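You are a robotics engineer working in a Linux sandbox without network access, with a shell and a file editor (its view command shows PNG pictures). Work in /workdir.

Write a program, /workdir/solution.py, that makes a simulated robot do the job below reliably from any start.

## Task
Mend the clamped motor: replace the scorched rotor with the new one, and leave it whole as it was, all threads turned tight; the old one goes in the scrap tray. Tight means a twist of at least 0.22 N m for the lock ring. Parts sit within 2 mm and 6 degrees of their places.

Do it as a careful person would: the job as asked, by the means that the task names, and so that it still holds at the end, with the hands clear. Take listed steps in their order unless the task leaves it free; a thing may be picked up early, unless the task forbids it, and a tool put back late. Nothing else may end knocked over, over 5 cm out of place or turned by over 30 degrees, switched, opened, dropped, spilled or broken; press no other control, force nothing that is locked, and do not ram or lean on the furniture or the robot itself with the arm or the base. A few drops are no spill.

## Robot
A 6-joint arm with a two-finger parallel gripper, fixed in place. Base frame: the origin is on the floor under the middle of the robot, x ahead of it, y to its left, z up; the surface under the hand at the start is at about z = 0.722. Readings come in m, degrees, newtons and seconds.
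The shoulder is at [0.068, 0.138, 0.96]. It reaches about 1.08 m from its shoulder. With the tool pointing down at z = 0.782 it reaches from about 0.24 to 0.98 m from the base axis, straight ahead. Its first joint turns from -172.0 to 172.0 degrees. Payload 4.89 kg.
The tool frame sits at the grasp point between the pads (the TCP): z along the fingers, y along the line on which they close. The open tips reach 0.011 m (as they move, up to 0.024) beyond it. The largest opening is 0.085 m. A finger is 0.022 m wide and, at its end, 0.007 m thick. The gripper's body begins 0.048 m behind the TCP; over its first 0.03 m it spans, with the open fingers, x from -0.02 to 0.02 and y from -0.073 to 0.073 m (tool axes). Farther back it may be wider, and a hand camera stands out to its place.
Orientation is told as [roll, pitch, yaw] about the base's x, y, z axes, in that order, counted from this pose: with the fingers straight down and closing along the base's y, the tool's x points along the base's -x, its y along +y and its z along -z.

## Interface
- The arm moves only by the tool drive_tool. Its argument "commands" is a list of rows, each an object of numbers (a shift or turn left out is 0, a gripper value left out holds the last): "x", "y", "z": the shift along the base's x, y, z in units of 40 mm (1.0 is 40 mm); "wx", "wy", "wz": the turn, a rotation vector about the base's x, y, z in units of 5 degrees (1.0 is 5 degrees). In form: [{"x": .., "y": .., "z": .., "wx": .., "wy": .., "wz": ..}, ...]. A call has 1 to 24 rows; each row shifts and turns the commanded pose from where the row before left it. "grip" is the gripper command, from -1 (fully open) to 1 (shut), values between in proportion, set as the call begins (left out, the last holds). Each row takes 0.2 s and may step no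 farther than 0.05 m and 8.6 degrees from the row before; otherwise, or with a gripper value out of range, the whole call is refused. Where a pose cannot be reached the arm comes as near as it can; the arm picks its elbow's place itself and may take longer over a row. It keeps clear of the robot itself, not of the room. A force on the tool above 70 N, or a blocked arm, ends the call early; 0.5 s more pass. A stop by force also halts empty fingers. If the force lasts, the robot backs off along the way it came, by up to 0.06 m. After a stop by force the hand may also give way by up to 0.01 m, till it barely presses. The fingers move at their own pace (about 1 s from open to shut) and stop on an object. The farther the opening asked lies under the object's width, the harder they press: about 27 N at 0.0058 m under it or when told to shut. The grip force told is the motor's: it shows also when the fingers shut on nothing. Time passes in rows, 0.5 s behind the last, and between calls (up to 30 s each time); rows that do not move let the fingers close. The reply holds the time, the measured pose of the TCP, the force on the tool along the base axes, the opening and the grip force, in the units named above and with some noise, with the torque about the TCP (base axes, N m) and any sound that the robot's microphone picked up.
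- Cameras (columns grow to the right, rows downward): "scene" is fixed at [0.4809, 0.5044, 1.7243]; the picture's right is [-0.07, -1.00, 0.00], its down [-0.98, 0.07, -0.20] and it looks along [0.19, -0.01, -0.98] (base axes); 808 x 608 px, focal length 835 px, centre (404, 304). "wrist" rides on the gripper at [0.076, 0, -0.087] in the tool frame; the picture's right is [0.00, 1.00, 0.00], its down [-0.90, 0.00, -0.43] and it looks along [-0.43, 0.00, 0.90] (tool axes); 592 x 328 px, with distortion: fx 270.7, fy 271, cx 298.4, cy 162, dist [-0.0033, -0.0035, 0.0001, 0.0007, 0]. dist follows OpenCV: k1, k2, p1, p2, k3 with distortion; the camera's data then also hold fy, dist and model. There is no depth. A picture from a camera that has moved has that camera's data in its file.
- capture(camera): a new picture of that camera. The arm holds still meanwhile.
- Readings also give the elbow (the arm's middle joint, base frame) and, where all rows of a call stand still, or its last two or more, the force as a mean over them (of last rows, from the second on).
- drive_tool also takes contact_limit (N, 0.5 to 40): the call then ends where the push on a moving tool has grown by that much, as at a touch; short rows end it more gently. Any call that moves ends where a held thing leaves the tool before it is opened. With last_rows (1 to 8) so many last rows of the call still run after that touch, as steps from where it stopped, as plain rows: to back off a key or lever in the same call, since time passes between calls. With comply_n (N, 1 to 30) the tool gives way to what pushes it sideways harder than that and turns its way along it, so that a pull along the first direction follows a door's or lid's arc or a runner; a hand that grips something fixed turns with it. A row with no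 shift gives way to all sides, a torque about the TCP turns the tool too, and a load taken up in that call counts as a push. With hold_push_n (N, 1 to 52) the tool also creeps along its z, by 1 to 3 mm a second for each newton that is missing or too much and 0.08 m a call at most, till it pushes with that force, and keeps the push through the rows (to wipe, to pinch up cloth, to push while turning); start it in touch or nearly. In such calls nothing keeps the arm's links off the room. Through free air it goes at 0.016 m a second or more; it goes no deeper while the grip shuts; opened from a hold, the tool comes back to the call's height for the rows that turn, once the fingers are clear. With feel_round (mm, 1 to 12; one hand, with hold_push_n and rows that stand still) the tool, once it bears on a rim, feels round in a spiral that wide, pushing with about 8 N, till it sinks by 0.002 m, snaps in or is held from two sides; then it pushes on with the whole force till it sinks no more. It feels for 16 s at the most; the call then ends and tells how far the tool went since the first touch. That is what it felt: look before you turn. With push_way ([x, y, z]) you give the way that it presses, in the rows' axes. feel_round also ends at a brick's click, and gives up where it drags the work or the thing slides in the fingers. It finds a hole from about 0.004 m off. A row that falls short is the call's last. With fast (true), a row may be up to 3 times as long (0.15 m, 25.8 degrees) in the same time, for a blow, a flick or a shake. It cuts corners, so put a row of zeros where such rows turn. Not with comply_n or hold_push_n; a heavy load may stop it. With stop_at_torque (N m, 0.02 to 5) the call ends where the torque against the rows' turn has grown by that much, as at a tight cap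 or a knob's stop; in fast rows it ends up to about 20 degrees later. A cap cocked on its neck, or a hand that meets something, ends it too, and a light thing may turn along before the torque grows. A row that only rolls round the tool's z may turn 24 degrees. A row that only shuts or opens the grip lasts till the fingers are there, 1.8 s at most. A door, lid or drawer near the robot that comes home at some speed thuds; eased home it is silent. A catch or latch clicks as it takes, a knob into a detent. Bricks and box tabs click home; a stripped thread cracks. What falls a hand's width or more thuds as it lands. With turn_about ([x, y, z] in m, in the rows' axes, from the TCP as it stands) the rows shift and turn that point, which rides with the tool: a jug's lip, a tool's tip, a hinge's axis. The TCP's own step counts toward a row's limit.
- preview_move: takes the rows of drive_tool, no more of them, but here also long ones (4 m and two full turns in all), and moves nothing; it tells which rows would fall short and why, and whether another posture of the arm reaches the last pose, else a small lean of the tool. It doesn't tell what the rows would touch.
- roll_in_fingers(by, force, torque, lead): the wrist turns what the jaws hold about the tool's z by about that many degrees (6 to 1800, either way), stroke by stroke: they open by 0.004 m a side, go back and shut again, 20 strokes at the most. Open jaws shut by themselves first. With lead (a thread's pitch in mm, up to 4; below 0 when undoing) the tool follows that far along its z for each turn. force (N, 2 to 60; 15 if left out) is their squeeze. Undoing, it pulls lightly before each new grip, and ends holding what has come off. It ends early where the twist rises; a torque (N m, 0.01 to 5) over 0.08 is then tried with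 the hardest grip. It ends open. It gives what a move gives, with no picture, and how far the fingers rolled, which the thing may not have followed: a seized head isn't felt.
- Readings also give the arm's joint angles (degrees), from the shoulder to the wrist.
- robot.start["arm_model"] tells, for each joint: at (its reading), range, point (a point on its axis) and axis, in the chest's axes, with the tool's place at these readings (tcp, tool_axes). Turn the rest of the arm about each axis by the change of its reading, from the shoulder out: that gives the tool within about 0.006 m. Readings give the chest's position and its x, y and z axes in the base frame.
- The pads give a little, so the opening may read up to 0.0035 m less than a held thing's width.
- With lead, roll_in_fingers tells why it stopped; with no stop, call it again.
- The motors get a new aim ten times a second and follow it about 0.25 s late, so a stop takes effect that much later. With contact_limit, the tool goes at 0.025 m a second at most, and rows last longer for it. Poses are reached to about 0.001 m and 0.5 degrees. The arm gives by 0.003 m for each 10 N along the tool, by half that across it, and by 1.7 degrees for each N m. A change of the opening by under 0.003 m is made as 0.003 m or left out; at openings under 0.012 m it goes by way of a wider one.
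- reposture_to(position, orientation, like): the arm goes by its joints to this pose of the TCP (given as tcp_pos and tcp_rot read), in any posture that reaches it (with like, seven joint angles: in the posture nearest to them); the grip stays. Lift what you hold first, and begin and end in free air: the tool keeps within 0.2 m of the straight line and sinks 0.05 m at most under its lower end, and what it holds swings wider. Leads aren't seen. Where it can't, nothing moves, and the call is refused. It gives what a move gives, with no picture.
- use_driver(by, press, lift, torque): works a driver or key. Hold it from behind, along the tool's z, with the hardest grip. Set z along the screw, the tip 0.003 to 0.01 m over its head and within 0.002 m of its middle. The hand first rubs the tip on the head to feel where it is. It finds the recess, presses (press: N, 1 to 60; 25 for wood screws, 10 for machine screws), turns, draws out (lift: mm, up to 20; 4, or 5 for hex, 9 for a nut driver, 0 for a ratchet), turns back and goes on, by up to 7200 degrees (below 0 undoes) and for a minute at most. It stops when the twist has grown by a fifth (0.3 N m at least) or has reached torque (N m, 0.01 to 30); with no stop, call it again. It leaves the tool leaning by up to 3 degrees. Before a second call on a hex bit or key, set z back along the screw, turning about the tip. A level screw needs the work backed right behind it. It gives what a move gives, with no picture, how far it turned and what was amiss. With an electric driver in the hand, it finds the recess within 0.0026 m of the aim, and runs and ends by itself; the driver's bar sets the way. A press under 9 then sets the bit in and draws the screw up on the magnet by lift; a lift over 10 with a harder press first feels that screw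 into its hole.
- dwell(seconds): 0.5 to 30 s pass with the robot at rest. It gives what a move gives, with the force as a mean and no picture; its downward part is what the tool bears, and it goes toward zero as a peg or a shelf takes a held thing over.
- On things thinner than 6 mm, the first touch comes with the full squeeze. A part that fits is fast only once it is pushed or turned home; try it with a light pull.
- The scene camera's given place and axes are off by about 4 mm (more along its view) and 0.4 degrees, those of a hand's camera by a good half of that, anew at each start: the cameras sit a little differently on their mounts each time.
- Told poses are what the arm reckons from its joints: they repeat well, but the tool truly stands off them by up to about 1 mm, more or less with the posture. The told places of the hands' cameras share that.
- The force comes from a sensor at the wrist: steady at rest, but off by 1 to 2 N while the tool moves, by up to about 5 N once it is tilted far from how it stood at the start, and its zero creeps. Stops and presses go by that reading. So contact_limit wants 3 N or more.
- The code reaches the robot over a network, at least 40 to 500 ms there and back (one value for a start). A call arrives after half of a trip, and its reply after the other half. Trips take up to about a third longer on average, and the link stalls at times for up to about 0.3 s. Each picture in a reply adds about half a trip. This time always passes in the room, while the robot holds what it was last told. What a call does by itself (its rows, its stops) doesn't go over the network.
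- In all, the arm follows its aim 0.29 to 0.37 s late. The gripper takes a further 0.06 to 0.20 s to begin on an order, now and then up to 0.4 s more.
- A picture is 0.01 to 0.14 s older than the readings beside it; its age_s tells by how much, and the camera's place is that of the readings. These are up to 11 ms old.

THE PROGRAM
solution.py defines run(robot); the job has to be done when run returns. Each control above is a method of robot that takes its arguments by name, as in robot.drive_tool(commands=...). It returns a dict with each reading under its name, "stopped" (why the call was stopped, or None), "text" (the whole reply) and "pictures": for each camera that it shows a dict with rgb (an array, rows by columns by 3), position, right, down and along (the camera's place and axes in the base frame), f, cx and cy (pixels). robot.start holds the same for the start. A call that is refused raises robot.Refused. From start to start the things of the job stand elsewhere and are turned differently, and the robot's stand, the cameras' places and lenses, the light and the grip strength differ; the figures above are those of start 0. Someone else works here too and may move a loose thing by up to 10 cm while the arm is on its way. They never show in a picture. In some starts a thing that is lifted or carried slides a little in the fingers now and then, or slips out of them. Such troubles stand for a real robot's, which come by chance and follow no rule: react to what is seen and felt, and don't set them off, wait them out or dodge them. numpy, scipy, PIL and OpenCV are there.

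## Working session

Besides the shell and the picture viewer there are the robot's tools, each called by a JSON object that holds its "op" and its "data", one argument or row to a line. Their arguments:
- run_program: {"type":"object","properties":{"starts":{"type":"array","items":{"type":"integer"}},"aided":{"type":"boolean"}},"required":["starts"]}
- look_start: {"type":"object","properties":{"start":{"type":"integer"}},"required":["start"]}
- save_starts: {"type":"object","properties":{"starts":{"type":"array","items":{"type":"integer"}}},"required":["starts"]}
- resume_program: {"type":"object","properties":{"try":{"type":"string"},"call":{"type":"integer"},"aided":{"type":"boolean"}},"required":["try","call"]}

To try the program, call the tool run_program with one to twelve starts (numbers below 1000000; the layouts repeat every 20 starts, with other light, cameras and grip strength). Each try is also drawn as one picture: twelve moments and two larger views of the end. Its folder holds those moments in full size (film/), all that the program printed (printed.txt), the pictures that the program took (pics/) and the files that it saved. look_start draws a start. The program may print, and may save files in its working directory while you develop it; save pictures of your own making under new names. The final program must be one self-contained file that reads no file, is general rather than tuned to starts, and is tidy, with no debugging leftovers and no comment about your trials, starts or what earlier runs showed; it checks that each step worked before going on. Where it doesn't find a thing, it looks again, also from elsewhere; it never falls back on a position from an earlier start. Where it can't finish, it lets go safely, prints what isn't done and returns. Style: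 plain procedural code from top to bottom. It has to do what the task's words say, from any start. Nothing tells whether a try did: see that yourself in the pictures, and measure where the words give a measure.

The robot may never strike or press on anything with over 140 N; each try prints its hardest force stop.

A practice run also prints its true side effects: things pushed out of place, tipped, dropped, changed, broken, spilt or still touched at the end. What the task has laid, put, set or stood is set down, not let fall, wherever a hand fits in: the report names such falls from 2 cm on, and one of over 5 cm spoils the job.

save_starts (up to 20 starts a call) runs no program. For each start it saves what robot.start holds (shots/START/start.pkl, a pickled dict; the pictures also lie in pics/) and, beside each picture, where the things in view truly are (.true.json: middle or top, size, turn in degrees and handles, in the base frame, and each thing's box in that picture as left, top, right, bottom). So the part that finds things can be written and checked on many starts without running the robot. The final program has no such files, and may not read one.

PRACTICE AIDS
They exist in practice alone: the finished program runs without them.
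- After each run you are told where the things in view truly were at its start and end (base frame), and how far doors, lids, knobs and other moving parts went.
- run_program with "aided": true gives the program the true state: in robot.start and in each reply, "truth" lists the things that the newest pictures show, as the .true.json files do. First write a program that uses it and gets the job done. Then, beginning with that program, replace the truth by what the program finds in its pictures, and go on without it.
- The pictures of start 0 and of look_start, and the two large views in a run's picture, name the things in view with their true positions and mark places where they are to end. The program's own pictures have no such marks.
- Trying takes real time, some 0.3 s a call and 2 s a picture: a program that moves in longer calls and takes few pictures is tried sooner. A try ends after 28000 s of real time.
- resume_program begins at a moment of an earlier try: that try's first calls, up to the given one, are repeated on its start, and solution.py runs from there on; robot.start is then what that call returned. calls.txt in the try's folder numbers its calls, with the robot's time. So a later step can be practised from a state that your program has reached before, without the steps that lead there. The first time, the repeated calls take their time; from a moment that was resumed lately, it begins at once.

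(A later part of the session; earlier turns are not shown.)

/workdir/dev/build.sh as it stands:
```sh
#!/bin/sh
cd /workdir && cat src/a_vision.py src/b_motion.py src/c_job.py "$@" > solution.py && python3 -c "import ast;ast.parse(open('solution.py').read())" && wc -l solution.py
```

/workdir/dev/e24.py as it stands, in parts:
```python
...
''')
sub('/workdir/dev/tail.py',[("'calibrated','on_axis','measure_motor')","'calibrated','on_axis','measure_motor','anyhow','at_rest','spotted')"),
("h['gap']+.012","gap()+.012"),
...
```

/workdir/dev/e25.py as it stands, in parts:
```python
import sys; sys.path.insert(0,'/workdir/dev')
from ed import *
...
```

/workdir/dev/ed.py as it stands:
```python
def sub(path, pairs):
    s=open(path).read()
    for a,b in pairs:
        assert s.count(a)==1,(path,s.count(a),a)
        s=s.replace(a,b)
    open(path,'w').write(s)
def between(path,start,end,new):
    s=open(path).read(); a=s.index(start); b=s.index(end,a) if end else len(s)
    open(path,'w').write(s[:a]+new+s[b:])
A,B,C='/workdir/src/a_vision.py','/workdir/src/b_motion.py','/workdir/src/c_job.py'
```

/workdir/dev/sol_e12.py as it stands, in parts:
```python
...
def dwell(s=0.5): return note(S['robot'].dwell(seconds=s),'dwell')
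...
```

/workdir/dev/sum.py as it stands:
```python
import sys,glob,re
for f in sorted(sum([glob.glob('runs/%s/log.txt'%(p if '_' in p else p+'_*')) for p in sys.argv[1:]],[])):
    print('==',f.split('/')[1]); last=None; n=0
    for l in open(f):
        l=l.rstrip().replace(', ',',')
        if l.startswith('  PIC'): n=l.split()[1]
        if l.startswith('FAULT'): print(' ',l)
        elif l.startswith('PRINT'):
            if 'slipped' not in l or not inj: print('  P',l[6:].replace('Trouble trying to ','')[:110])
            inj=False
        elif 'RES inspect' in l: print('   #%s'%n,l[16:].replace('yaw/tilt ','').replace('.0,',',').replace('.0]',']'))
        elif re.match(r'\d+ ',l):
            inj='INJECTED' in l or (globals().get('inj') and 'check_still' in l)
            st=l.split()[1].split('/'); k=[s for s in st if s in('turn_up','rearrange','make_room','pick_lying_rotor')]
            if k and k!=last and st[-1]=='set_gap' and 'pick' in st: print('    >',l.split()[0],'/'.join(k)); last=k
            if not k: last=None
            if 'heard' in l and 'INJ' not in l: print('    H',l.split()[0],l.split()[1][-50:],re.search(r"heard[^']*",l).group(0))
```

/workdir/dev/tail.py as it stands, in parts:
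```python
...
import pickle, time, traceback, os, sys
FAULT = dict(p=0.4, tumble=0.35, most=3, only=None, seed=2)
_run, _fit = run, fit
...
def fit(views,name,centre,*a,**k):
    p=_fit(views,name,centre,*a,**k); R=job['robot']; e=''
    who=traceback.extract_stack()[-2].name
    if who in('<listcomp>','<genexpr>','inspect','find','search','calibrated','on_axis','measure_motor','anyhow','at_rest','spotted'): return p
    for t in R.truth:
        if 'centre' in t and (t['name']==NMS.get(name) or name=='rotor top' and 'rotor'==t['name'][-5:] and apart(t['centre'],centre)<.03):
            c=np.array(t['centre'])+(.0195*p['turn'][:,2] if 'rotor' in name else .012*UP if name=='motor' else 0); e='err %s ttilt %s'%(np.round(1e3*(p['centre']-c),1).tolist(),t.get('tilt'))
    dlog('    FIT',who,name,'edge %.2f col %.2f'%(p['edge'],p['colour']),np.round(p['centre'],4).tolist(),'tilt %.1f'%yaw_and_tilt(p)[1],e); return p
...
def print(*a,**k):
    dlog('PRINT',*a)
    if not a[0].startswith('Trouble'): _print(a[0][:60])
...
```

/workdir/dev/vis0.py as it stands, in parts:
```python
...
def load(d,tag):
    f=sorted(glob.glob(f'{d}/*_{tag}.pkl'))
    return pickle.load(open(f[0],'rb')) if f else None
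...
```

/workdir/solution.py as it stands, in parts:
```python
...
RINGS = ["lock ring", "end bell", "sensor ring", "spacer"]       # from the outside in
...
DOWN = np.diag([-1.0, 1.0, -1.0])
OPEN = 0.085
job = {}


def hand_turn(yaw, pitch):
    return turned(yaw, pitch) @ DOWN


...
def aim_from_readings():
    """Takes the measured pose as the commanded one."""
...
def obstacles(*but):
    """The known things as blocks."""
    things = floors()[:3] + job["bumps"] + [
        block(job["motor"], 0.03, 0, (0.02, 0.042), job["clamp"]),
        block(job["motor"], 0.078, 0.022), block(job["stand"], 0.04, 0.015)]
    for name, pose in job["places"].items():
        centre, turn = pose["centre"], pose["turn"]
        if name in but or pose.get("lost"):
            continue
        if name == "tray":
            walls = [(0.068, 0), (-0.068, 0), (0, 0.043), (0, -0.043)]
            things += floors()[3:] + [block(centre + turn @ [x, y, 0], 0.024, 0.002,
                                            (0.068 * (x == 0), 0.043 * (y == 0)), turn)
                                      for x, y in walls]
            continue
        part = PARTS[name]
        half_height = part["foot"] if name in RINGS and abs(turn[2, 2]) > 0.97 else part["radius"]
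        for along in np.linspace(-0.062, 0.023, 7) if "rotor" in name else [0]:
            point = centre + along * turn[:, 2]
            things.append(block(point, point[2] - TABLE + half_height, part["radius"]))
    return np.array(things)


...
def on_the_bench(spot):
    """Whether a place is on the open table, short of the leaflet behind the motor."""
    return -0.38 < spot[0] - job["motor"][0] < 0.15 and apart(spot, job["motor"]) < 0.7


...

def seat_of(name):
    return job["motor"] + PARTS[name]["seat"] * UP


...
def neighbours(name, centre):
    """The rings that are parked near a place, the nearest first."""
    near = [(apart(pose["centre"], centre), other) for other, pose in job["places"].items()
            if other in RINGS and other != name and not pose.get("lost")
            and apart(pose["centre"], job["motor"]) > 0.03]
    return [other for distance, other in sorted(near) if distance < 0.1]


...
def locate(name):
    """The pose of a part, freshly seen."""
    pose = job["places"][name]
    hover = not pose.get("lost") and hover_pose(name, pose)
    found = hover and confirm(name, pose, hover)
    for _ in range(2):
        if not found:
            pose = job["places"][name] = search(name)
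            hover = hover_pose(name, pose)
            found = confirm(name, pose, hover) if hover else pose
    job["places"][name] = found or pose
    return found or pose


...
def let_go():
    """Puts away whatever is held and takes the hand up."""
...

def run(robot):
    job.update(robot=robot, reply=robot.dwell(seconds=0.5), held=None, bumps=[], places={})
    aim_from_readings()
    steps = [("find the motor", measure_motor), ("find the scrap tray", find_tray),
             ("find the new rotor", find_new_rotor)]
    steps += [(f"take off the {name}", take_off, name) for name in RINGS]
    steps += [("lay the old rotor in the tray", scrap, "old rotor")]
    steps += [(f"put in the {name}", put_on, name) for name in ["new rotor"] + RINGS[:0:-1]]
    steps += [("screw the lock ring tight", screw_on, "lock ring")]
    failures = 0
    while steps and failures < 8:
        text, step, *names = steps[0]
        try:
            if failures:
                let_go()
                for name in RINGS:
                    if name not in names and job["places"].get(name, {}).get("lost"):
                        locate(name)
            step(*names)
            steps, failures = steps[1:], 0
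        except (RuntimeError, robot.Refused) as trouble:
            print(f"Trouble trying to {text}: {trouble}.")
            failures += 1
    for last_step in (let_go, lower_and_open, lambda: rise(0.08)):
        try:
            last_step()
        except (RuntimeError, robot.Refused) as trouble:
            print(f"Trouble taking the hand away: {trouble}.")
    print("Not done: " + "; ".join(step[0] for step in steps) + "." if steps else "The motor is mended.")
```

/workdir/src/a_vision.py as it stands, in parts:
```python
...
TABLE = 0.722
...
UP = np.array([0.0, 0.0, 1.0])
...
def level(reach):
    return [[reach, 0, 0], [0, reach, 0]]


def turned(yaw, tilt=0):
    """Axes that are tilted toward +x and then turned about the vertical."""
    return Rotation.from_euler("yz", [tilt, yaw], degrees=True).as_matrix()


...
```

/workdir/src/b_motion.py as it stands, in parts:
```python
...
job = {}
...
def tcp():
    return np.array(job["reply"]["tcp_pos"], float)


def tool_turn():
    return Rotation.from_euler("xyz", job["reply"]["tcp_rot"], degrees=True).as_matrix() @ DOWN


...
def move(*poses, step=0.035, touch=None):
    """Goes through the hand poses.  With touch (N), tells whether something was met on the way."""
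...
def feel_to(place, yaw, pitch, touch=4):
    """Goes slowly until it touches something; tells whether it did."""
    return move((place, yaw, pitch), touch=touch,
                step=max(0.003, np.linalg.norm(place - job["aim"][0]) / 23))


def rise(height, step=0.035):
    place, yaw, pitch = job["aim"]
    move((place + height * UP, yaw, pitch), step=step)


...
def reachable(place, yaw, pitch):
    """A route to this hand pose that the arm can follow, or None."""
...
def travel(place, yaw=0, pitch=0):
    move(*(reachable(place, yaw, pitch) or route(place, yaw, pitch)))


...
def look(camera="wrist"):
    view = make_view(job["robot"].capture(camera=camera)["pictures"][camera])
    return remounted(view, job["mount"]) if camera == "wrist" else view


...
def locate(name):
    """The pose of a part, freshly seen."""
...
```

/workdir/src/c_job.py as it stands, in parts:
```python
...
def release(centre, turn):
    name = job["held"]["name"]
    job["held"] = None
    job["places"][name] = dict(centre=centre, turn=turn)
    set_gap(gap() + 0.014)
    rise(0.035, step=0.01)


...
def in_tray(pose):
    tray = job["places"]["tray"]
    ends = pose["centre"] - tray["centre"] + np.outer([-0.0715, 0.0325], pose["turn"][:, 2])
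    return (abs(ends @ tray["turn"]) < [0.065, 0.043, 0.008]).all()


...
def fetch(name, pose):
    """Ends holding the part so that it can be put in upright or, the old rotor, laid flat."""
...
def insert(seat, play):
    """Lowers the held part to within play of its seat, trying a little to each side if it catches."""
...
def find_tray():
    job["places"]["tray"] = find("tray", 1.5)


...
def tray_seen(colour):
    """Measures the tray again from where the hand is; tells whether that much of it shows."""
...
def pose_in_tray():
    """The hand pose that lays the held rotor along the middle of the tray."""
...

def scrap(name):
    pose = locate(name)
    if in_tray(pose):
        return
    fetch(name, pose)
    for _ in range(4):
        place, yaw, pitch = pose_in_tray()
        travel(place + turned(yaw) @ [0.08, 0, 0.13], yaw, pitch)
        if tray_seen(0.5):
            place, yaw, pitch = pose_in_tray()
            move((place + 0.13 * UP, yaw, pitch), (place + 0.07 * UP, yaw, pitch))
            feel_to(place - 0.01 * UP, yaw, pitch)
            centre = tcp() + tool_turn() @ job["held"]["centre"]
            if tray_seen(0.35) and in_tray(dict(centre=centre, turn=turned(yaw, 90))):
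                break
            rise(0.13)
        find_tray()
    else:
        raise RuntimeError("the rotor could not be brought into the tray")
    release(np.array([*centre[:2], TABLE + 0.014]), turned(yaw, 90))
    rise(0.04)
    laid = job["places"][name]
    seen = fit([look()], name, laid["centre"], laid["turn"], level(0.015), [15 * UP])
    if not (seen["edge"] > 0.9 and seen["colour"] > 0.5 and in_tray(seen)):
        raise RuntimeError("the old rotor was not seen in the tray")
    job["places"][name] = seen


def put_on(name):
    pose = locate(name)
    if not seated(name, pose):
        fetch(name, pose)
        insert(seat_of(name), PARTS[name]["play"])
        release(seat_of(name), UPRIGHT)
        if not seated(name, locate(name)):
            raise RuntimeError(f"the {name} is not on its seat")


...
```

```bash
cd /workdir && cat > dev/e26.py <<'EOF'
import sys; sys.path.insert(0,'/workdir/dev')
from ed import *
sub(C,[("[0.065, 0.043, 0.008]","[0.066, 0.043, 0.012]")])
between(C,"def scrap(","def put_on(",'''def face_tray():
    """Carries the rotor to where the hand's camera shows the tray, and measures the tray there."""
    for _ in range(3):
        _, yaw, pitch = pose_in_tray()
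        places = [job["places"]["tray"]["centre"] + turned(yaw) @ [back, 0, 0.15]
                  for back in (0.125, 0.08, 0.04)]
        travel(next((place for place in places if reachable(place, yaw, pitch)), places[-1]),
               yaw, pitch)
        if tray_seen(0.62):
            return
        find_tray()
    raise RuntimeError("the tray was not where it had seemed")


def lower_into_tray():
    """Brings the held rotor down on the bottom of the tray and gives its pose there."""
    seen = False
    for _ in range(4):
        if not seen:
            face_tray()
        place, yaw, pitch = pose_in_tray()
        move((place + 0.13 * UP, yaw, pitch), (place + 0.07 * UP, yaw, pitch))
        feel_to(place - 0.01 * UP, yaw, pitch)
        pose = dict(centre=tcp() + tool_turn() @ job["held"]["centre"], turn=turned(yaw, 90))
        seen = tray_seen(0.57)
        if seen and in_tray(pose):
            return np.array([*pose["centre"][:2], TABLE + 0.014]), pose["turn"]
        rise(0.13)
    raise RuntimeError("the rotor could not be brought into the tray")


def scrap(name):
    pose = locate(name)
    if in_tray(pose):
        return
    fetch(name, pose)
    centre, turn = lower_into_tray()
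    release(centre, turn)
    rise(0.04)
    seen = fit([look()], name, centre, turn, level(0.015), [15 * UP])
    if not (seen["edge"] > 0.9 and seen["colour"] > 0.5 and in_tray(seen)):
        raise RuntimeError("the old rotor was not seen in the tray")
    job["places"][name] = seen


''')
sub('/workdir/dev/tail.py',[("FAULT = dict(p=0.4, tumble=0.35, most=3, only=None, seed=2)","FAULT = dict(p=0.8, tumble=0.0, most=2, only=['old rotor','new rotor'], seed=3)")])
EOF
python3 dev/e26.py && dev/build.sh dev/tail.py
```

```text
1391 solution.py
```

{"op": "run_program", "data": {
  "starts": [10,11,12,13,14,15,16,17,18,19,1,4],
  "aided": true
}}

```text
start 10: the program ran to its end; ended at 671 s after 304 calls; force stops 0; side effects: none; picture: runs/025_start10/film.png
truly, at the start (base frame, m): new rotor middle [0.865, 0.165, 0.778], turned -90.0 degrees; end bell middle [0.785, 0.3, 0.812], turned -90.0 degrees; lock ring middle [0.785, 0.3, 0.799], turned -90.0 degrees; scorched rotor middle [0.785, 0.3, 0.784], turned -90.0 degrees; scrap tray top [0.746, 0.441, 0.726], turned -69.0 degrees; small red bearing middle [0.73, -0.075, 0.726], turned -90.0 degrees; spur retainer middle [0.76, -0.017, 0.729], turned -90.0 degrees; small red bearing middle [0.73, -0.133, 0.726], turned -90.0 degrees; large blue bearing middle [0.79, -0.075, 0.726], turned -90.0 degrees; large blue bearing middle [0.79, -0.133, 0.726], turned -90.0 degrees
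truly, at the end (base frame, m): new rotor middle [0.785, 0.3, 0.784], turned -90.0 degrees; end bell middle [0.785, 0.3, 0.812], turned -95.0 degrees; lock ring middle [0.785, 0.3, 0.799], turned -103.0 degrees; scorched rotor middle [0.748, 0.44, 0.736], turned 121.0 degrees; scrap tray top [0.746, 0.441, 0.726], turned -69.0 degrees; scrap tray middle [0.746, 0.441, 0.734], turned -69.0 degrees; motor leaflet middle [1.055, 0.392, 0.855], turned -92.0 degrees; spur retainer middle [0.76, -0.017, 0.729], turned -90.0 degrees; gearbox cover middle [0.87, -0.065, 0.737], turned -90.0 degrees; large blue bearing middle [0.79, -0.075, 0.726], turned -90.0 degrees
The motor is mended.

start 11: the program ran to its end; ended at 578 s after 278 calls; force stops 0; side effects: none; picture: runs/025_start11/film.png
truly, at the start (base frame, m): new rotor middle [0.715, 0.315, 0.778], turned -90.0 degrees; end bell middle [0.635, 0.45, 0.812], turned -90.0 degrees; lock ring middle [0.635, 0.45, 0.799], turned -90.0 degrees; scorched rotor middle [0.635, 0.45, 0.784], turned -90.0 degrees; scrap tray top [0.604, 0.59, 0.726], turned -91.0 degrees; spur retainer middle [0.61, 0.133, 0.729], turned -90.0 degrees; small red bearing middle [0.58, 0.075, 0.726], turned -90.0 degrees; large blue bearing middle [0.64, 0.075, 0.726], turned -90.0 degrees; small red bearing middle [0.58, 0.017, 0.726], turned -90.0 degrees; gearbox cover middle [0.72, 0.085, 0.737], turned -90.0 degrees
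truly, at the end (base frame, m): new rotor middle [0.635, 0.45, 0.784], turned -90.0 degrees; end bell middle [0.635, 0.45, 0.812], turned -89.0 degrees; lock ring middle [0.635, 0.45, 0.799], turned -122.0 degrees; scorched rotor middle [0.612, 0.637, 0.736], turned -113.0 degrees; scrap tray top [0.613, 0.636, 0.726], turned -113.0 degrees; scrap tray middle [0.613, 0.636, 0.734], turned -113.0 degrees; motor leaflet middle [0.894, 0.531, 0.855], turned -87.0 degrees; spur retainer middle [0.61, 0.133, 0.729], turned -90.0 degrees; gearbox cover middle [0.72, 0.085, 0.737], turned -90.0 degrees; large blue bearing middle [0.64, 0.075, 0.726], turned -90.0 degrees
The motor is mended.

start 12: the program ran to its end; ended at 732 s after 307 calls; force stops 0; side effects: none; picture: runs/025_start12/film.png
truly, at the start (base frame, m): new rotor middle [0.765, 0.265, 0.778], turned -90.0 degrees; end bell middle [0.685, 0.4, 0.812], turned -90.0 degrees; lock ring middle [0.685, 0.4, 0.799], turned -90.0 degrees; scorched rotor middle [0.685, 0.4, 0.784], turned -90.0 degrees; scrap tray top [0.698, 0.59, 0.726], turned -66.0 degrees; spur retainer middle [0.66, 0.083, 0.729], turned -90.0 degrees; small red bearing middle [0.63, 0.025, 0.726], turned -90.0 degrees; large blue bearing middle [0.69, 0.025, 0.726], turned -90.0 degrees; small red bearing middle [0.63, -0.033, 0.726], turned -90.0 degrees; large blue bearing middle [0.69, -0.033, 0.726], turned -90.0 degrees; gearbox cover middle [0.77, 0.035, 0.737], turned -90.0 degrees
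truly, at the end (base frame, m): new rotor middle [0.685, 0.4, 0.784], turned -90.0 degrees; end bell middle [0.685, 0.4, 0.812], turned -98.0 degrees; lock ring middle [0.685, 0.4, 0.799], turned -142.0 degrees; scorched rotor middle [0.696, 0.593, 0.736], turned -67.0 degrees; scrap tray top [0.698, 0.595, 0.726], turned -68.0 degrees; motor leaflet middle [0.953, 0.394, 0.855], turned -92.0 degrees; scrap tray middle [0.698, 0.595, 0.734], turned -68.0 degrees; spur retainer middle [0.66, 0.083, 0.729], turned -90.0 degrees; gearbox cover middle [0.77, 0.035, 0.737], turned -90.0 degrees; large blue bearing middle [0.69, 0.025, 0.726], turned -90.0 degrees; small red bearing middle [0.63, 0.025, 0.726], turned -90.0 degrees
The motor is mended.

start 13: the program ran to its end; ended at 564 s after 255 calls; force stops 0; side effects: none; picture: runs/025_start13/film.png
truly, at the start (base frame, m): new rotor middle [0.715, 0.265, 0.778], turned -90.0 degrees; end bell middle [0.635, 0.4, 0.812], turned -90.0 degrees; lock ring middle [0.635, 0.4, 0.799], turned -90.0 degrees; scorched rotor middle [0.635, 0.4, 0.784], turned -90.0 degrees; scrap tray top [0.607, 0.52, 0.726], turned -71.0 degrees; spur retainer middle [0.61, 0.083, 0.729], turned -90.0 degrees; scrap tray middle [0.607, 0.52, 0.734], turned -71.0 degrees; small red bearing middle [0.58, 0.025, 0.726], turned -90.0 degrees; large blue bearing middle [0.64, 0.025, 0.726], turned -90.0 degrees; gearbox cover middle [0.72, 0.035, 0.737], turned -90.0 degrees
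truly, at the end (base frame, m): new rotor middle [0.635, 0.4, 0.784], turned -90.0 degrees; end bell middle [0.635, 0.4, 0.812], turned -90.0 degrees; lock ring middle [0.635, 0.4, 0.799], turned -118.0 degrees; scorched rotor middle [0.601, 0.526, 0.736], turned 109.0 degrees; scrap tray top [0.61, 0.521, 0.726], turned -71.0 degrees; scrap tray middle [0.61, 0.521, 0.734], turned -71.0 degrees; motor leaflet middle [0.947, 0.32, 0.855], turned -91.0 degrees; spur retainer middle [0.61, 0.083, 0.729], turned -90.0 degrees; gearbox cover middle [0.72, 0.035, 0.737], turned -90.0 degrees; large blue bearing middle [0.64, 0.025, 0.726], turned -90.0 degrees; small red bearing middle [0.58, 0.025, 0.726], turned -90.0 degrees
The motor is mended.

start 14: the program ran to its end; ended at 613 s after 278 calls; force stops 0; side effects: none; picture: runs/025_start14/film.png
truly, at the start (base frame, m): new rotor middle [0.865, 0.315, 0.778], turned -90.0 degrees; end bell middle [0.785, 0.45, 0.812], turned -90.0 degrees; lock ring middle [0.785, 0.45, 0.799], turned -90.0 degrees; scorched rotor middle [0.785, 0.45, 0.784], turned -90.0 degrees; scrap tray top [0.835, 0.612, 0.726], turned -105.0 degrees
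truly, at the end (base frame, m): new rotor middle [0.785, 0.45, 0.784], turned -96.0 degrees; end bell middle [0.785, 0.45, 0.812], turned -93.0 degrees; lock ring middle [0.785, 0.45, 0.799], turned -127.0 degrees; scorched rotor middle [0.835, 0.611, 0.736], turned -103.0 degrees; scrap tray top [0.835, 0.612, 0.726], turned -105.0 degrees; scrap tray middle [0.835, 0.612, 0.734], turned -105.0 degrees; motor leaflet middle [1.073, 0.404, 0.855], turned -95.0 degrees; spur retainer middle [0.76, 0.133, 0.729], turned -90.0 degrees; gearbox cover middle [0.87, 0.085, 0.737], turned -90.0 degrees; large blue bearing middle [0.79, 0.075, 0.726], turned -90.0 degrees
The motor is mended.

start 15: the program ran to its end; ended at 774 s after 556 calls; force stops 0; side effects: mo old rotor on the floor; mo old rotor was dropped, not set down; picture: runs/025_start15/film.png
truly, at the start (base frame, m): new rotor middle [0.715, 0.215, 0.778], turned -90.0 degrees; end bell middle [0.635, 0.35, 0.812], turned -90.0 degrees; lock ring middle [0.635, 0.35, 0.799], turned -90.0 degrees; scorched rotor middle [0.635, 0.35, 0.784], turned -90.0 degrees; scrap tray top [0.576, 0.48, 0.726], turned -100.0 degrees; scrap tray middle [0.576, 0.48, 0.734], turned -100.0 degrees
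truly, at the end (base frame, m): new rotor middle [0.715, 0.215, 0.778], turned -90.0 degrees; rotor spacer middle [0.485, 0.4, 0.726], turned -90.0 degrees; sensor ring middle [0.46, 0.312, 0.726], turned -77.0 degrees; end bell middle [0.523, 0.262, 0.734], turned -90.0 degrees; lock ring middle [0.522, 0.35, 0.729], turned -90.0 degrees; scrap tray top [0.579, 0.48, 0.726], turned -100.0 degrees; gearbox cover middle [0.72, -0.015, 0.737], turned -90.0 degrees; large blue bearing middle [0.64, -0.025, 0.726], turned -90.0 degrees; large blue bearing middle [0.64, -0.083, 0.726], turned -90.0 degrees; spur retainer middle [0.61, 0.033, 0.729], turned -90.0 degrees; small red bearing middle [0.58, -0.025, 0.726], turned -90.0 degrees; small red bearing middle [0.58, -0.083, 0.726], turned -90.0 degrees; gearbox case middle [0.775, -0.221, 0.747], turned -90.0 degrees; gearbox leaflet middle [0.954, -0.24, 0.855], turned -90.0 degrees
Not done: lay the old rotor in the tray; put in the new roto

start 16: the program ran to its end; ended at 645 s after 277 calls; force stops 0; side effects: none; picture: runs/025_start16/film.png
truly, at the start (base frame, m): new rotor middle [0.715, 0.215, 0.778], turned -90.0 degrees; end bell middle [0.635, 0.35, 0.812], turned -90.0 degrees; lock ring middle [0.635, 0.35, 0.799], turned -90.0 degrees; scorched rotor middle [0.635, 0.35, 0.784], turned -90.0 degrees; scrap tray top [0.66, 0.543, 0.726], turned -109.0 degrees
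truly, at the end (base frame, m): new rotor middle [0.635, 0.35, 0.784], turned -90.0 degrees; end bell middle [0.635, 0.35, 0.812], turned -90.0 degrees; lock ring middle [0.635, 0.35, 0.799], turned -125.0 degrees; scorched rotor middle [0.661, 0.543, 0.736], turned 72.0 degrees; scrap tray top [0.662, 0.543, 0.726], turned -108.0 degrees; scrap tray middle [0.662, 0.543, 0.734], turned -108.0 degrees; motor leaflet middle [0.923, 0.233, 0.855], turned -98.0 degrees; spur retainer middle [0.61, 0.033, 0.729], turned -90.0 degrees; gearbox cover middle [0.72, -0.015, 0.737], turned -90.0 degrees; large blue bearing middle [0.64, -0.025, 0.726], turned -90.0 degrees
The motor is mended.

start 17: the program ran to its end; ended at 590 s after 539 calls; force stops 0; side effects: mo old rotor was dropped, not set down; picture: runs/025_start17/film.png
truly, at the start (base frame, m): new rotor middle [0.865, 0.165, 0.778], turned -90.0 degrees; end bell middle [0.785, 0.3, 0.812], turned -90.0 degrees; lock ring middle [0.785, 0.3, 0.799], turned -90.0 degrees; scorched rotor middle [0.785, 0.3, 0.784], turned -90.0 degrees; scrap tray top [0.82, 0.461, 0.726], turned -77.0 degrees; spur retainer middle [0.76, -0.017, 0.729], turned -90.0 degrees; small red bearing middle [0.73, -0.075, 0.726], turned -90.0 degrees; small red bearing middle [0.73, -0.133, 0.726], turned -90.0 degrees; large blue bearing middle [0.79, -0.075, 0.726], turned -90.0 degrees; large blue bearing middle [0.79, -0.133, 0.726], turned -90.0 degrees; gearbox cover middle [0.87, -0.065, 0.737], turned -90.0 degrees
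truly, at the end (base frame, m): new rotor middle [0.865, 0.165, 0.778], turned -90.0 degrees; rotor spacer middle [0.444, 0.152, 0.726], turned -172.0 degrees; sensor ring middle [0.649, 0.409, 0.726], turned -123.0 degrees; end bell middle [0.672, 0.213, 0.734], turned -90.0 degrees; lock ring middle [0.618, 0.263, 0.729], turned -121.0 degrees; scrap tray top [0.82, 0.461, 0.726], turned -77.0 degrees; small red bearing middle [0.73, -0.075, 0.726], turned -90.0 degrees; small red bearing middle [0.73, -0.133, 0.726], turned -90.0 degrees; spur retainer middle [0.76, -0.017, 0.729], turned -90.0 degrees; large blue bearing middle [0.79, -0.075, 0.726], turned -90.0 degrees; large blue bearing middle [0.79, -0.133, 0.726], turned -90.0 degrees
Not done: lay the old rotor in the tray; put in the new roto

start 18: the program ran to its end; ended at 555 s after 255 calls; force stops 0; side effects: none; picture: runs/025_start18/film.png
truly, at the start (base frame, m): new rotor middle [0.715, 0.215, 0.778], turned -90.0 degrees; end bell middle [0.635, 0.35, 0.812], turned -90.0 degrees; lock ring middle [0.635, 0.35, 0.799], turned -90.0 degrees; scorched rotor middle [0.635, 0.35, 0.784], turned -90.0 degrees; scrap tray top [0.715, 0.503, 0.726], turned -89.0 degrees; spur retainer middle [0.61, 0.033, 0.729], turned -90.0 degrees; small red bearing middle [0.58, -0.025, 0.726], turned -90.0 degrees; large blue bearing middle [0.64, -0.025, 0.726], turned -90.0 degrees; gearbox cover middle [0.72, -0.015, 0.737], turned -90.0 degrees; motor leaflet middle [0.916, 0.357, 0.855], turned -86.0 degrees
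truly, at the end (base frame, m): new rotor middle [0.635, 0.35, 0.784], turned -90.0 degrees; end bell middle [0.635, 0.35, 0.812], turned -90.0 degrees; lock ring middle [0.635, 0.35, 0.799], turned -125.0 degrees; scorched rotor middle [0.714, 0.501, 0.736], turned 92.0 degrees; scrap tray top [0.715, 0.504, 0.726], turned -89.0 degrees; scrap tray middle [0.715, 0.504, 0.734], turned -89.0 degrees; motor leaflet middle [0.916, 0.357, 0.855], turned -86.0 degrees; spur retainer middle [0.61, 0.033, 0.729], turned -90.0 degrees; gearbox cover middle [0.72, -0.015, 0.737], turned -90.0 degrees; large blue bearing middle [0.64, -0.025, 0.726], turned -90.0 degrees; small red bearing middle [0.58, -0.025, 0.726], turned -90.0 degrees
The motor is mended.

start 19: the program ran to its end; ended at 527 s after 218 calls; force stops 0; side effects: none; picture: runs/025_start19/film.png
truly, at the start (base frame, m): new rotor middle [0.765, 0.115, 0.778], turned -90.0 degrees; end bell middle [0.685, 0.25, 0.812], turned -90.0 degrees; lock ring middle [0.685, 0.25, 0.799], turned -90.0 degrees; scorched rotor middle [0.685, 0.25, 0.784], turned -90.0 degrees; scrap tray top [0.734, 0.384, 0.726], turned -93.0 degrees
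truly, at the end (base frame, m): new rotor middle [0.685, 0.25, 0.784], turned -90.0 degrees; end bell middle [0.685, 0.25, 0.812], turned -90.0 degrees; lock ring middle [0.685, 0.25, 0.799], turned -104.0 degrees; scorched rotor middle [0.732, 0.378, 0.736], turned 87.0 degrees; scrap tray top [0.734, 0.385, 0.726], turned -93.0 degrees; scrap tray middle [0.734, 0.385, 0.734], turned -93.0 degrees; motor leaflet middle [0.976, 0.247, 0.855], turned -83.0 degrees; spur retainer middle [0.66, -0.067, 0.729], turned -90.0 degrees; gearbox cover middle [0.77, -0.115, 0.737], turned -90.0 degrees; large blue bearing middle [0.69, -0.125, 0.726], turned -90.0 degrees
The motor is mended.

start 1: the program ran to its end; ended at 637 s after 549 calls; force stops 0; side effects: mo old rotor was dropped, not set down; picture: runs/025_start1/film.png
truly, at the start (base frame, m): new rotor middle [0.715, 0.115, 0.778], turned -90.0 degrees; end bell middle [0.635, 0.25, 0.812], turned -90.0 degrees; lock ring middle [0.635, 0.25, 0.799], turned -90.0 degrees; scorched rotor middle [0.635, 0.25, 0.784], turned -90.0 degrees; scrap tray top [0.743, 0.224, 0.726], turned -14.0 degrees; spur retainer middle [0.61, -0.067, 0.729], turned -90.0 degrees; small red bearing middle [0.58, -0.125, 0.726], turned -90.0 degrees; scrap tray middle [0.743, 0.224, 0.734], turned -14.0 degrees; large blue bearing middle [0.64, -0.125, 0.726], turned -90.0 degrees; gearbox cover middle [0.72, -0.115, 0.737], turned -90.0 degrees; small red bearing middle [0.58, -0.183, 0.726], turned -90.0 degrees; large blue bearing middle [0.64, -0.183, 0.726], turned -90.0 degrees
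truly, at the end (base frame, m): new rotor middle [0.715, 0.115, 0.778], turned -90.0 degrees; rotor spacer middle [0.472, 0.213, 0.726], turned -90.0 degrees; sensor ring middle [0.523, 0.325, 0.726], turned -90.0 degrees; end bell middle [0.523, 0.163, 0.734], turned -90.0 degrees; lock ring middle [0.522, 0.251, 0.729], turned -91.0 degrees; scorched rotor middle [0.783, 0.494, 0.732], turned -115.0 degrees; scrap tray top [0.747, 0.222, 0.726], turned -16.0 degrees; small red bearing middle [0.58, -0.125, 0.726], turned -90.0 degrees; small red bearing middle [0.58, -0.183, 0.726], turned -90.0 degrees; spur retainer middle [0.61, -0.067, 0.729], turned -90.0 degrees; large blue bearing middle [0.64, -0.125, 0.726], turned -90.0 degrees; large blue bearing middle [0.64, -0.183, 0.726], turned -90.0 degrees
Not done: lay the old rotor in the tray; put in the new roto

start 4: the program ran to its end; ended at 637 s after 318 calls; force stops 0; side effects: none; picture: runs/025_start4/film.png
truly, at the start (base frame, m): new rotor middle [0.765, 0.215, 0.778], turned -90.0 degrees; end bell middle [0.685, 0.35, 0.812], turned -90.0 degrees; lock ring middle [0.685, 0.35, 0.799], turned -90.0 degrees; scorched rotor middle [0.685, 0.35, 0.784], turned -90.0 degrees; scrap tray top [0.736, 0.538, 0.726], turned -115.0 degrees
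truly, at the end (base frame, m): new rotor middle [0.685, 0.35, 0.784], turned 166.0 degrees; end bell middle [0.685, 0.35, 0.812], turned -90.0 degrees; lock ring middle [0.685, 0.35, 0.799], turned -111.0 degrees; scorched rotor middle [0.739, 0.538, 0.736], turned 63.0 degrees; scrap tray top [0.736, 0.537, 0.726], turned -115.0 degrees; scrap tray middle [0.736, 0.537, 0.734], turned -115.0 degrees; motor leaflet middle [0.965, 0.416, 0.855], turned -82.0 degrees; spur retainer middle [0.66, 0.033, 0.729], turned -90.0 degrees; gearbox cover middle [0.77, -0.015, 0.737], turned -90.0 degrees; large blue bearing middle [0.69, -0.025, 0.726], turned -90.0 degrees; small red bearing middle [0.63, -0.025, 0.726], turned -90.0 degrees
The motor is mended.
```

```bash
cd /workdir; python3 dev/sum.py 025 | cut -c1-130 | grep -v "None at \[0.*0.804\]" | awk '!(seen[$0]++ && /not found/)' | head -130
```

```text
== 025_start1
  FAULT old rotor scrap row 10 of 18 tumble False [0.7023,0.2797,0.9058]
  P lay the old rotor in the tray: the old rotor was not found.
  P Not done: lay the old rotor in the tray; put in the new rotor; put in the spacer; put in the sensor ring; put 
== 025_start10
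  FAULT old rotor scrap row 7 of 24 tumble False [0.7265,0.3263,0.9178]
   #29 old rotor [0.6926,0.2837,0.7318] [-110,90] edge 1.50 col 0.93 true [([0.692,0.285,0.732],90)]
    > 141 rearrange
   #32 old rotor [0.5468,0.2906,0.7318] [90,90] edge 1.61 col 0.92 true [([0.547,0.291,0.732],90)]
    > 167 pick_lying_rotor
  P put in the spacer: the fingers did not get the spacer.
   #42 spacer [0.579,0.3273,0.726] [180,0] edge 1.76 col 1.00 true [([0.579,0.328,0.726],0)]
  P The motor is mended.
== 025_start11
  FAULT old rotor scrap row 10 of 24 tumble False [0.5718,0.5024,0.917]
   #28 old rotor [0.5008,0.5173,0.7318] [120,90] edge 1.43 col 0.94 true [([0.5,0.517,0.732],90)]
    > 138 rearrange
   #31 old rotor [0.4736,0.2556,0.7318] [89,90] edge 1.33 col 0.93 true [([0.473,0.256,0.732],90)]
    > 163 pick_lying_rotor
  P The motor is mended.
== 025_start12
  FAULT old rotor scrap row 14 of 24 tumble False [0.6379,0.465,0.913]
   #26 old rotor [0.6517,0.515,0.7318] [-6,90] edge 1.58 col 0.82 true [([0.651,0.516,0.732],90)]
    > 133 rearrange
   #29 old rotor [0.4728,0.4158,0.7318] [89,90] edge 1.51 col 0.92 true [([0.473,0.416,0.732],90)]
    > 158 pick_lying_rotor
    H 262 screw_on/insert/travel/move heard: thud
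  P screw the lock ring tight: the lock ring slipped.
   #51 ('lock ring',) None at [0.685,0.399,0.799] true [([0.763,0.509,0.729],0)]
   #54 lock ring [0.7635,0.5076,0.7295] [0,0] edge 1.63 col 0.98 true [([0.763,0.509,0.729],0)]
  P The motor is mended.
== 025_start13
  FAULT old rotor scrap row 4 of 23 tumble False [0.6249,0.4001,0.8486]
   #25 old rotor [0.6343,0.3999,0.784] [0,0] edge 1.77 col 0.99 true [([0.635,0.4,0.784],0)]
  FAULT new rotor put_on row 6 of 7 tumble False [0.6328,0.4,0.926]
   #32 new rotor [0.6343,0.3999,0.784] [0,0] edge 1.60 col 1.00 true [([0.635,0.4,0.784],0)]
  P The motor is mended.
== 025_start14
  FAULT old rotor scrap row 4 of 24 tumble False [0.7083,0.4275,0.9333]
   #26 old rotor [0.6923,0.3764,0.7318] [-15,90] edge 1.75 col 0.94 true [([0.693,0.377,0.732],90)]
    > 136 rearrange
   #29 old rotor [0.5699,0.4682,0.7318] [90,90] edge 1.60 col 0.92 true [([0.571,0.468,0.732],90)]
    > 161 pick_lying_rotor
  P The motor is mended.
== 025_start15
  FAULT old rotor scrap row 18 of 24 tumble False [0.5185,0.4517,0.9027]
  P Not done: lay the old rotor in the tray; put in the new rotor; put in the spacer; put in the sensor ring; put 
== 025_start16
  FAULT old rotor scrap row 13 of 24 tumble False [0.5856,0.4625,0.9106]
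   #27 old rotor [0.5825,0.4943,0.7318] [121,90] edge 1.60 col 0.86 true [([0.582,0.494,0.732],90)]
    > 137 rearrange
   #30 old rotor [0.4215,0.3675,0.7318] [90,90] edge 1.62 col 0.94 true [([0.422,0.367,0.732],90)]
    > 162 pick_lying_rotor
  P The motor is mended.
== 025_start17
  FAULT old rotor scrap row 8 of 24 tumble False [0.7521,0.3447,0.9201]
  P Not done: lay the old rotor in the tray; put in the new rotor; put in the spacer; put in the sensor ring; put 
== 025_start18
  FAULT old rotor scrap row 4 of 23 tumble False [0.6269,0.351,0.8484]
   #25 old rotor [0.6356,0.351,0.784] [0,0] edge 1.79 col 0.96 true [([0.635,0.35,0.784],0)]
  FAULT new rotor put_on row 6 of 7 tumble False [0.6372,0.3509,0.9255]
   #32 new rotor [0.6356,0.351,0.784] [0,0] edge 1.64 col 0.99 true [([0.635,0.35,0.784],0)]
  P The motor is mended.
== 025_start19
  P The motor is mended.
== 025_start4
  P put in the new rotor: the new rotor slipped.
   #29 new rotor [0.7647,0.2145,0.778] [0,0] edge 1.33 col 0.96 true [([0.765,0.215,0.778],0)]
  FAULT new rotor put_on row 2 of 7 tumble False [0.7002,0.3226,0.9367]
   #35 new rotor [0.7458,0.3033,0.7318] [89,90] edge 1.35 col 0.63 true [([0.745,0.303,0.732],90)]
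    > 182 rearrange
   #38 new rotor [0.4723,0.3676,0.7318] [90,90] edge 1.24 col 0.70 true [([0.472,0.368,0.732],90)]
    > 208 pick_lying_rotor
   #44 spacer [0.4781,0.3957,0.726] [180,0] edge 1.80 col 1.00 true [([0.478,0.396,0.726],0)]
  P The motor is mended.
```

```bash
cd /workdir && python3 - <<'EOF'
import glob,re
n=0
for f in sorted(glob.glob('runs/0[12][0-9]_*/log.txt')):
    L=open(f).read().split('\n'); n+=1
    for i,l in enumerate(L):
        if l.startswith('PRINT Trouble') and ('slipped' in l or 'shifted' in l) and not any('INJECTED' in x for x in L[max(0,i-4):i]):
            j=max(k for k in range(i) if re.match(r'\d+ ',L[k]) and 'check_still' not in L[k]); 
            m=re.match(r'\d+ (\S+) t=(\d+) (\[.*?\])',L[j])
            print(f[5:-8],l[23:].split(':')[-1][:42],'|',m[1][-38:] if m else L[j][:40],m[2] if m else '',m[3] if m else '')
print(n)
EOF
python3 - <<'EOF'
import pickle,glob
for r in ('025_start17','025_start1','025_start15'):
    seen=set()
    for f in sorted(glob.glob('/workdir/runs/%s/0[2-4]*.pkl'%r)):
        d=pickle.load(open(f,'rb'))
        for t in d['truth']:
            if t['name']=='scorched rotor' and tuple(t['centre']) not in seen:
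                seen.add(tuple(t['centre'])); print(r,f[-7:],t['centre'],t.get('tilt'),d['motor'].round(3))
EOF
```

```text
020_start28  the old rotor slipped. | scrap/fetch/pick/lift/feel_to/move 252 [0.6261, 0.3995, 0.8589]
020_start3  the end bell slipped. | take_off/set_down/travel/move 177 [0.5718, 0.4004, 0.8127]
020_start3  the old rotor slipped. | scrap/travel/move 411 [0.5163, 0.3866, 0.9383]
020_start3  the old rotor slipped. | scrap/travel/move 972 [0.4849, 0.3673, 0.7771]
020_start32  the old rotor slipped. | scrap/travel/move 406 [0.5348, 0.4463, 0.9386]
020_start4  the end bell has shifted in the fingers. | put_on/insert/travel/move 367 [0.6856, 0.3496, 0.875]
020_start8  the old rotor slipped. | scrap/travel/move 891 [0.4213, 0.3902, 0.9084]
020_start9  the spacer has shifted in the fingers. | put_on/insert/travel/move 331 [0.7364, 0.3001, 0.8709]
021_start7  the lock ring slipped. | screw_on/insert/travel/move 379 [0.5245, 0.3615, 0.8681]
022_start10  the end bell slipped. | urn_up/rearrange/set_down/feel_to/move 776 [0.6225, 0.3557, 0.7492]
022_start12  the end bell slipped. | take_off/set_down/travel/move 196 [0.5719, 0.4366, 0.8209]
022_start14  the old rotor slipped. | scrap/fetch/pick/lift/feel_to/move 259 [0.7752, 0.4496, 0.8557]
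022_start14  the old rotor slipped. | let_go/set_down/travel/move 268 [0.635, 0.5768, 0.7716]
022_start14  the old rotor slipped. | let_go/insert/travel/move 317 [0.6345, 0.7017, 0.9036]
022_start15  the lock ring slipped. | screw_on/fetch/pick/lift/rise/move 507 [0.5236, 0.313, 0.7645]
023_start12  the end bell slipped. | off/fetch/turn_up/set_down/travel/move 332 [0.5355, 0.4995, 0.783]
023_start15  the old rotor slipped. | p/fetch/rearrange/set_down/travel/move 823 [0.5734, 0.3417, 0.8783]
024_start3  the old rotor slipped. | scrap/fetch/pick/lift/feel_to/move 537 [0.6754, 0.3494, 0.8792]
024_start4  the old rotor slipped. | scrap/travel/move 296 [0.6506, 0.4525, 0.9369]
024_start9  the lock ring has shifted in the fingers. | screw_on/insert/travel/move 528 [0.7359, 0.3001, 0.8667]
025_start12  the lock ring slipped. | screw_on/insert/travel/move 559 [0.6606, 0.3989, 0.8873]
025_start4  the new rotor slipped. | put_on/fetch/pick/lift/feel_to/move 284 [0.7642, 0.2141, 0.8662]
74
025_start17 020.pkl [0.785, 0.3, 0.784] 0 [0.786 0.301 0.722]
025_start17 024.pkl [0.394, 0.512, 0.732] 91 [0.786 0.301 0.722]
025_start1 020.pkl [0.635, 0.25, 0.784] 0 [0.635 0.25  0.722]
025_start1 024.pkl [0.783, 0.494, 0.732] 90 [0.635 0.25  0.722]
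025_start15 020.pkl [0.635, 0.35, 0.784] 0 [0.636 0.35  0.722]
```

```bash
cd /workdir && cat > dev/e27.py <<'EOF'
import sys; sys.path.insert(0,'/workdir/dev')
from ed import *
sub(B,[("return -0.38 < spot[0] - job[\"motor\"][0] < 0.15","return -0.41 < spot[0] - job[\"motor\"][0] < 0.17")])
between(C,"def run(robot):",None,'''def attempt(text, step, *names):
    """Does one step, clearing up and trying again after trouble; tells whether it worked."""
    for count in range(8):
        try:
            if count:
                let_go()
                for name in RINGS:
                    if name not in names and job["places"].get(name, {}).get("lost"):
                        locate(name)
            step(*names)
            return True
        except TROUBLE + (job["robot"].Refused,) as trouble:
            print(f"Trouble trying to {text}: {trouble}.")
    return False


def run(robot):
    job.clear()
    job.update(robot=robot, reply=robot.dwell(seconds=0.5), held=None, bumps=[], places={})
    aim_from_readings()
    steps = [("find the motor", measure_motor), ("find the scrap tray", find_tray),
             ("find the new rotor", find_new_rotor)]
    steps += [(f"take off the {name}", take_off, name) for name in RINGS]
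    steps += [("lay the old rotor in the tray", scrap, "old rotor")]
    steps += [(f"put in the {name}", put_on, name) for name in ["new rotor"] + RINGS[:0:-1]]
    steps += [("screw the lock ring tight", screw_on, "lock ring")]
    undone, stuck = [], False
    for text, step, *names in steps:
        if stuck or not attempt(text, step, *names):
            undone.append(text)
            # An old rotor that has gone missing does not stand in the way of the later steps.
            stuck = stuck or step is not scrap or job["held"] or not is_lost("old rotor")
    for last_step in (let_go, lower_and_open, lambda: rise(0.08)):
        try:
            last_step()
        except TROUBLE + (robot.Refused,) as trouble:
            print(f"Trouble taking the hand away: {trouble}.")
    print(f"Not done: {'; '.join(undone)}." if undone else "The motor is mended.")
''')
sub(C,[("""job["places"].get(name, {}).get("lost"):""","""is_lost(name):""")])
sub(B,[("""def seat_of(name):""","""def is_lost(name):
    return job["places"].get(name, {}).get("lost", False)


def seat_of(name):"""),
("""OPEN = 0.085
job = {}
""","""OPEN = 0.085
TROUBLE = (RuntimeError, ValueError, cv2.error)

# What is known so far: the robot and its last reply, the commanded pose (aim), the part in the
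# fingers (held), the places of things, and unforeseen things that the fingers met (bumps).
job = {}
"""),
("""        if name in but or pose.get("lost"):""","""        if name in but or is_lost(name):"""),
("""other != name and not pose.get("lost")""","""other != name and not is_lost(other)"""),
("""hover = not pose.get("lost") and""","""hover = not is_lost(name) and"""),
])
EOF
python3 dev/e27.py && dev/build.sh && awk 'length>100{print FILENAME":"FNR": "$0}' src/*.py; python3 -m pyflakes solution.py 2>&1 | head; for f in $(grep -o "^def [a-z_]*" solution.py | cut -c5-) $(grep -o "^[A-Z_]* =" solution.py | cut -d' ' -f1); do c=$(grep -c "\b$f\b" solution.py); [ $c -lt 2 ] && echo unused $f; done
```

```text
1339 solution.py
src/b_motion.py:55:                      @ hand_turn(yaw + share * (goal_yaw - yaw), pitch + share * (goal_pitch - pitch)))
src/b_motion.py:65:     job["reply"] = job["robot"].drive_tool(commands=[{}], grip=float(max(-1, 1 - 2 * opening / OPEN)))
src/b_motion.py:307:              if name != "rotor top" or (on_the_bench(spot) and 0.05 < apart(spot, job["motor"]) < 0.3)
src/c_job.py:6:     """The held part as the hand's camera sees it: how far it has shifted and swung in the fingers."""
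src/c_job.py:11:     seen = fit([view], held["name"], centre, turn, [0.001 * axes[:, 1], reach * way], [15 * axes[:, 1]])
src/c_job.py:104:     merit = 5 * np.minimum(before, 0.0012) + np.minimum(after, 0.0012) + 0.1 * depth - 0.05 * abs(across)
src/c_job.py:136:             if -30 <= pitch + square_to(name, tilt_toward(pose, yaw)) - tilt_toward(pose, yaw) <= 60]
src/c_job.py:192:     """Takes the rotor from the table with the hand leaning; tells whether there was room for that."""
src/c_job.py:201:     grip = roomiest(name, [grip_pose(name, point, yaw + turns, pitch, pad) for turns in (0, 360, -360)], 0.004)
src/c_job.py:247:     """Lowers the held part to within play of its seat, trying a little to each side if it catches."""
src/c_job.py:249:     entry = TABLE + PARTS[name]["foot"] + (0.095 if "rotor" in name else SHAFT_TOP + 0.008) - seat[2]
src/c_job.py:251:     for count, (x, y) in enumerate([(0, 0), (0, 0), (1, 0), (-1, 0), (0, 1), (0, -1), (2, 0), (-2, 0),
python3.13: No module named pyflakes
unused run
```

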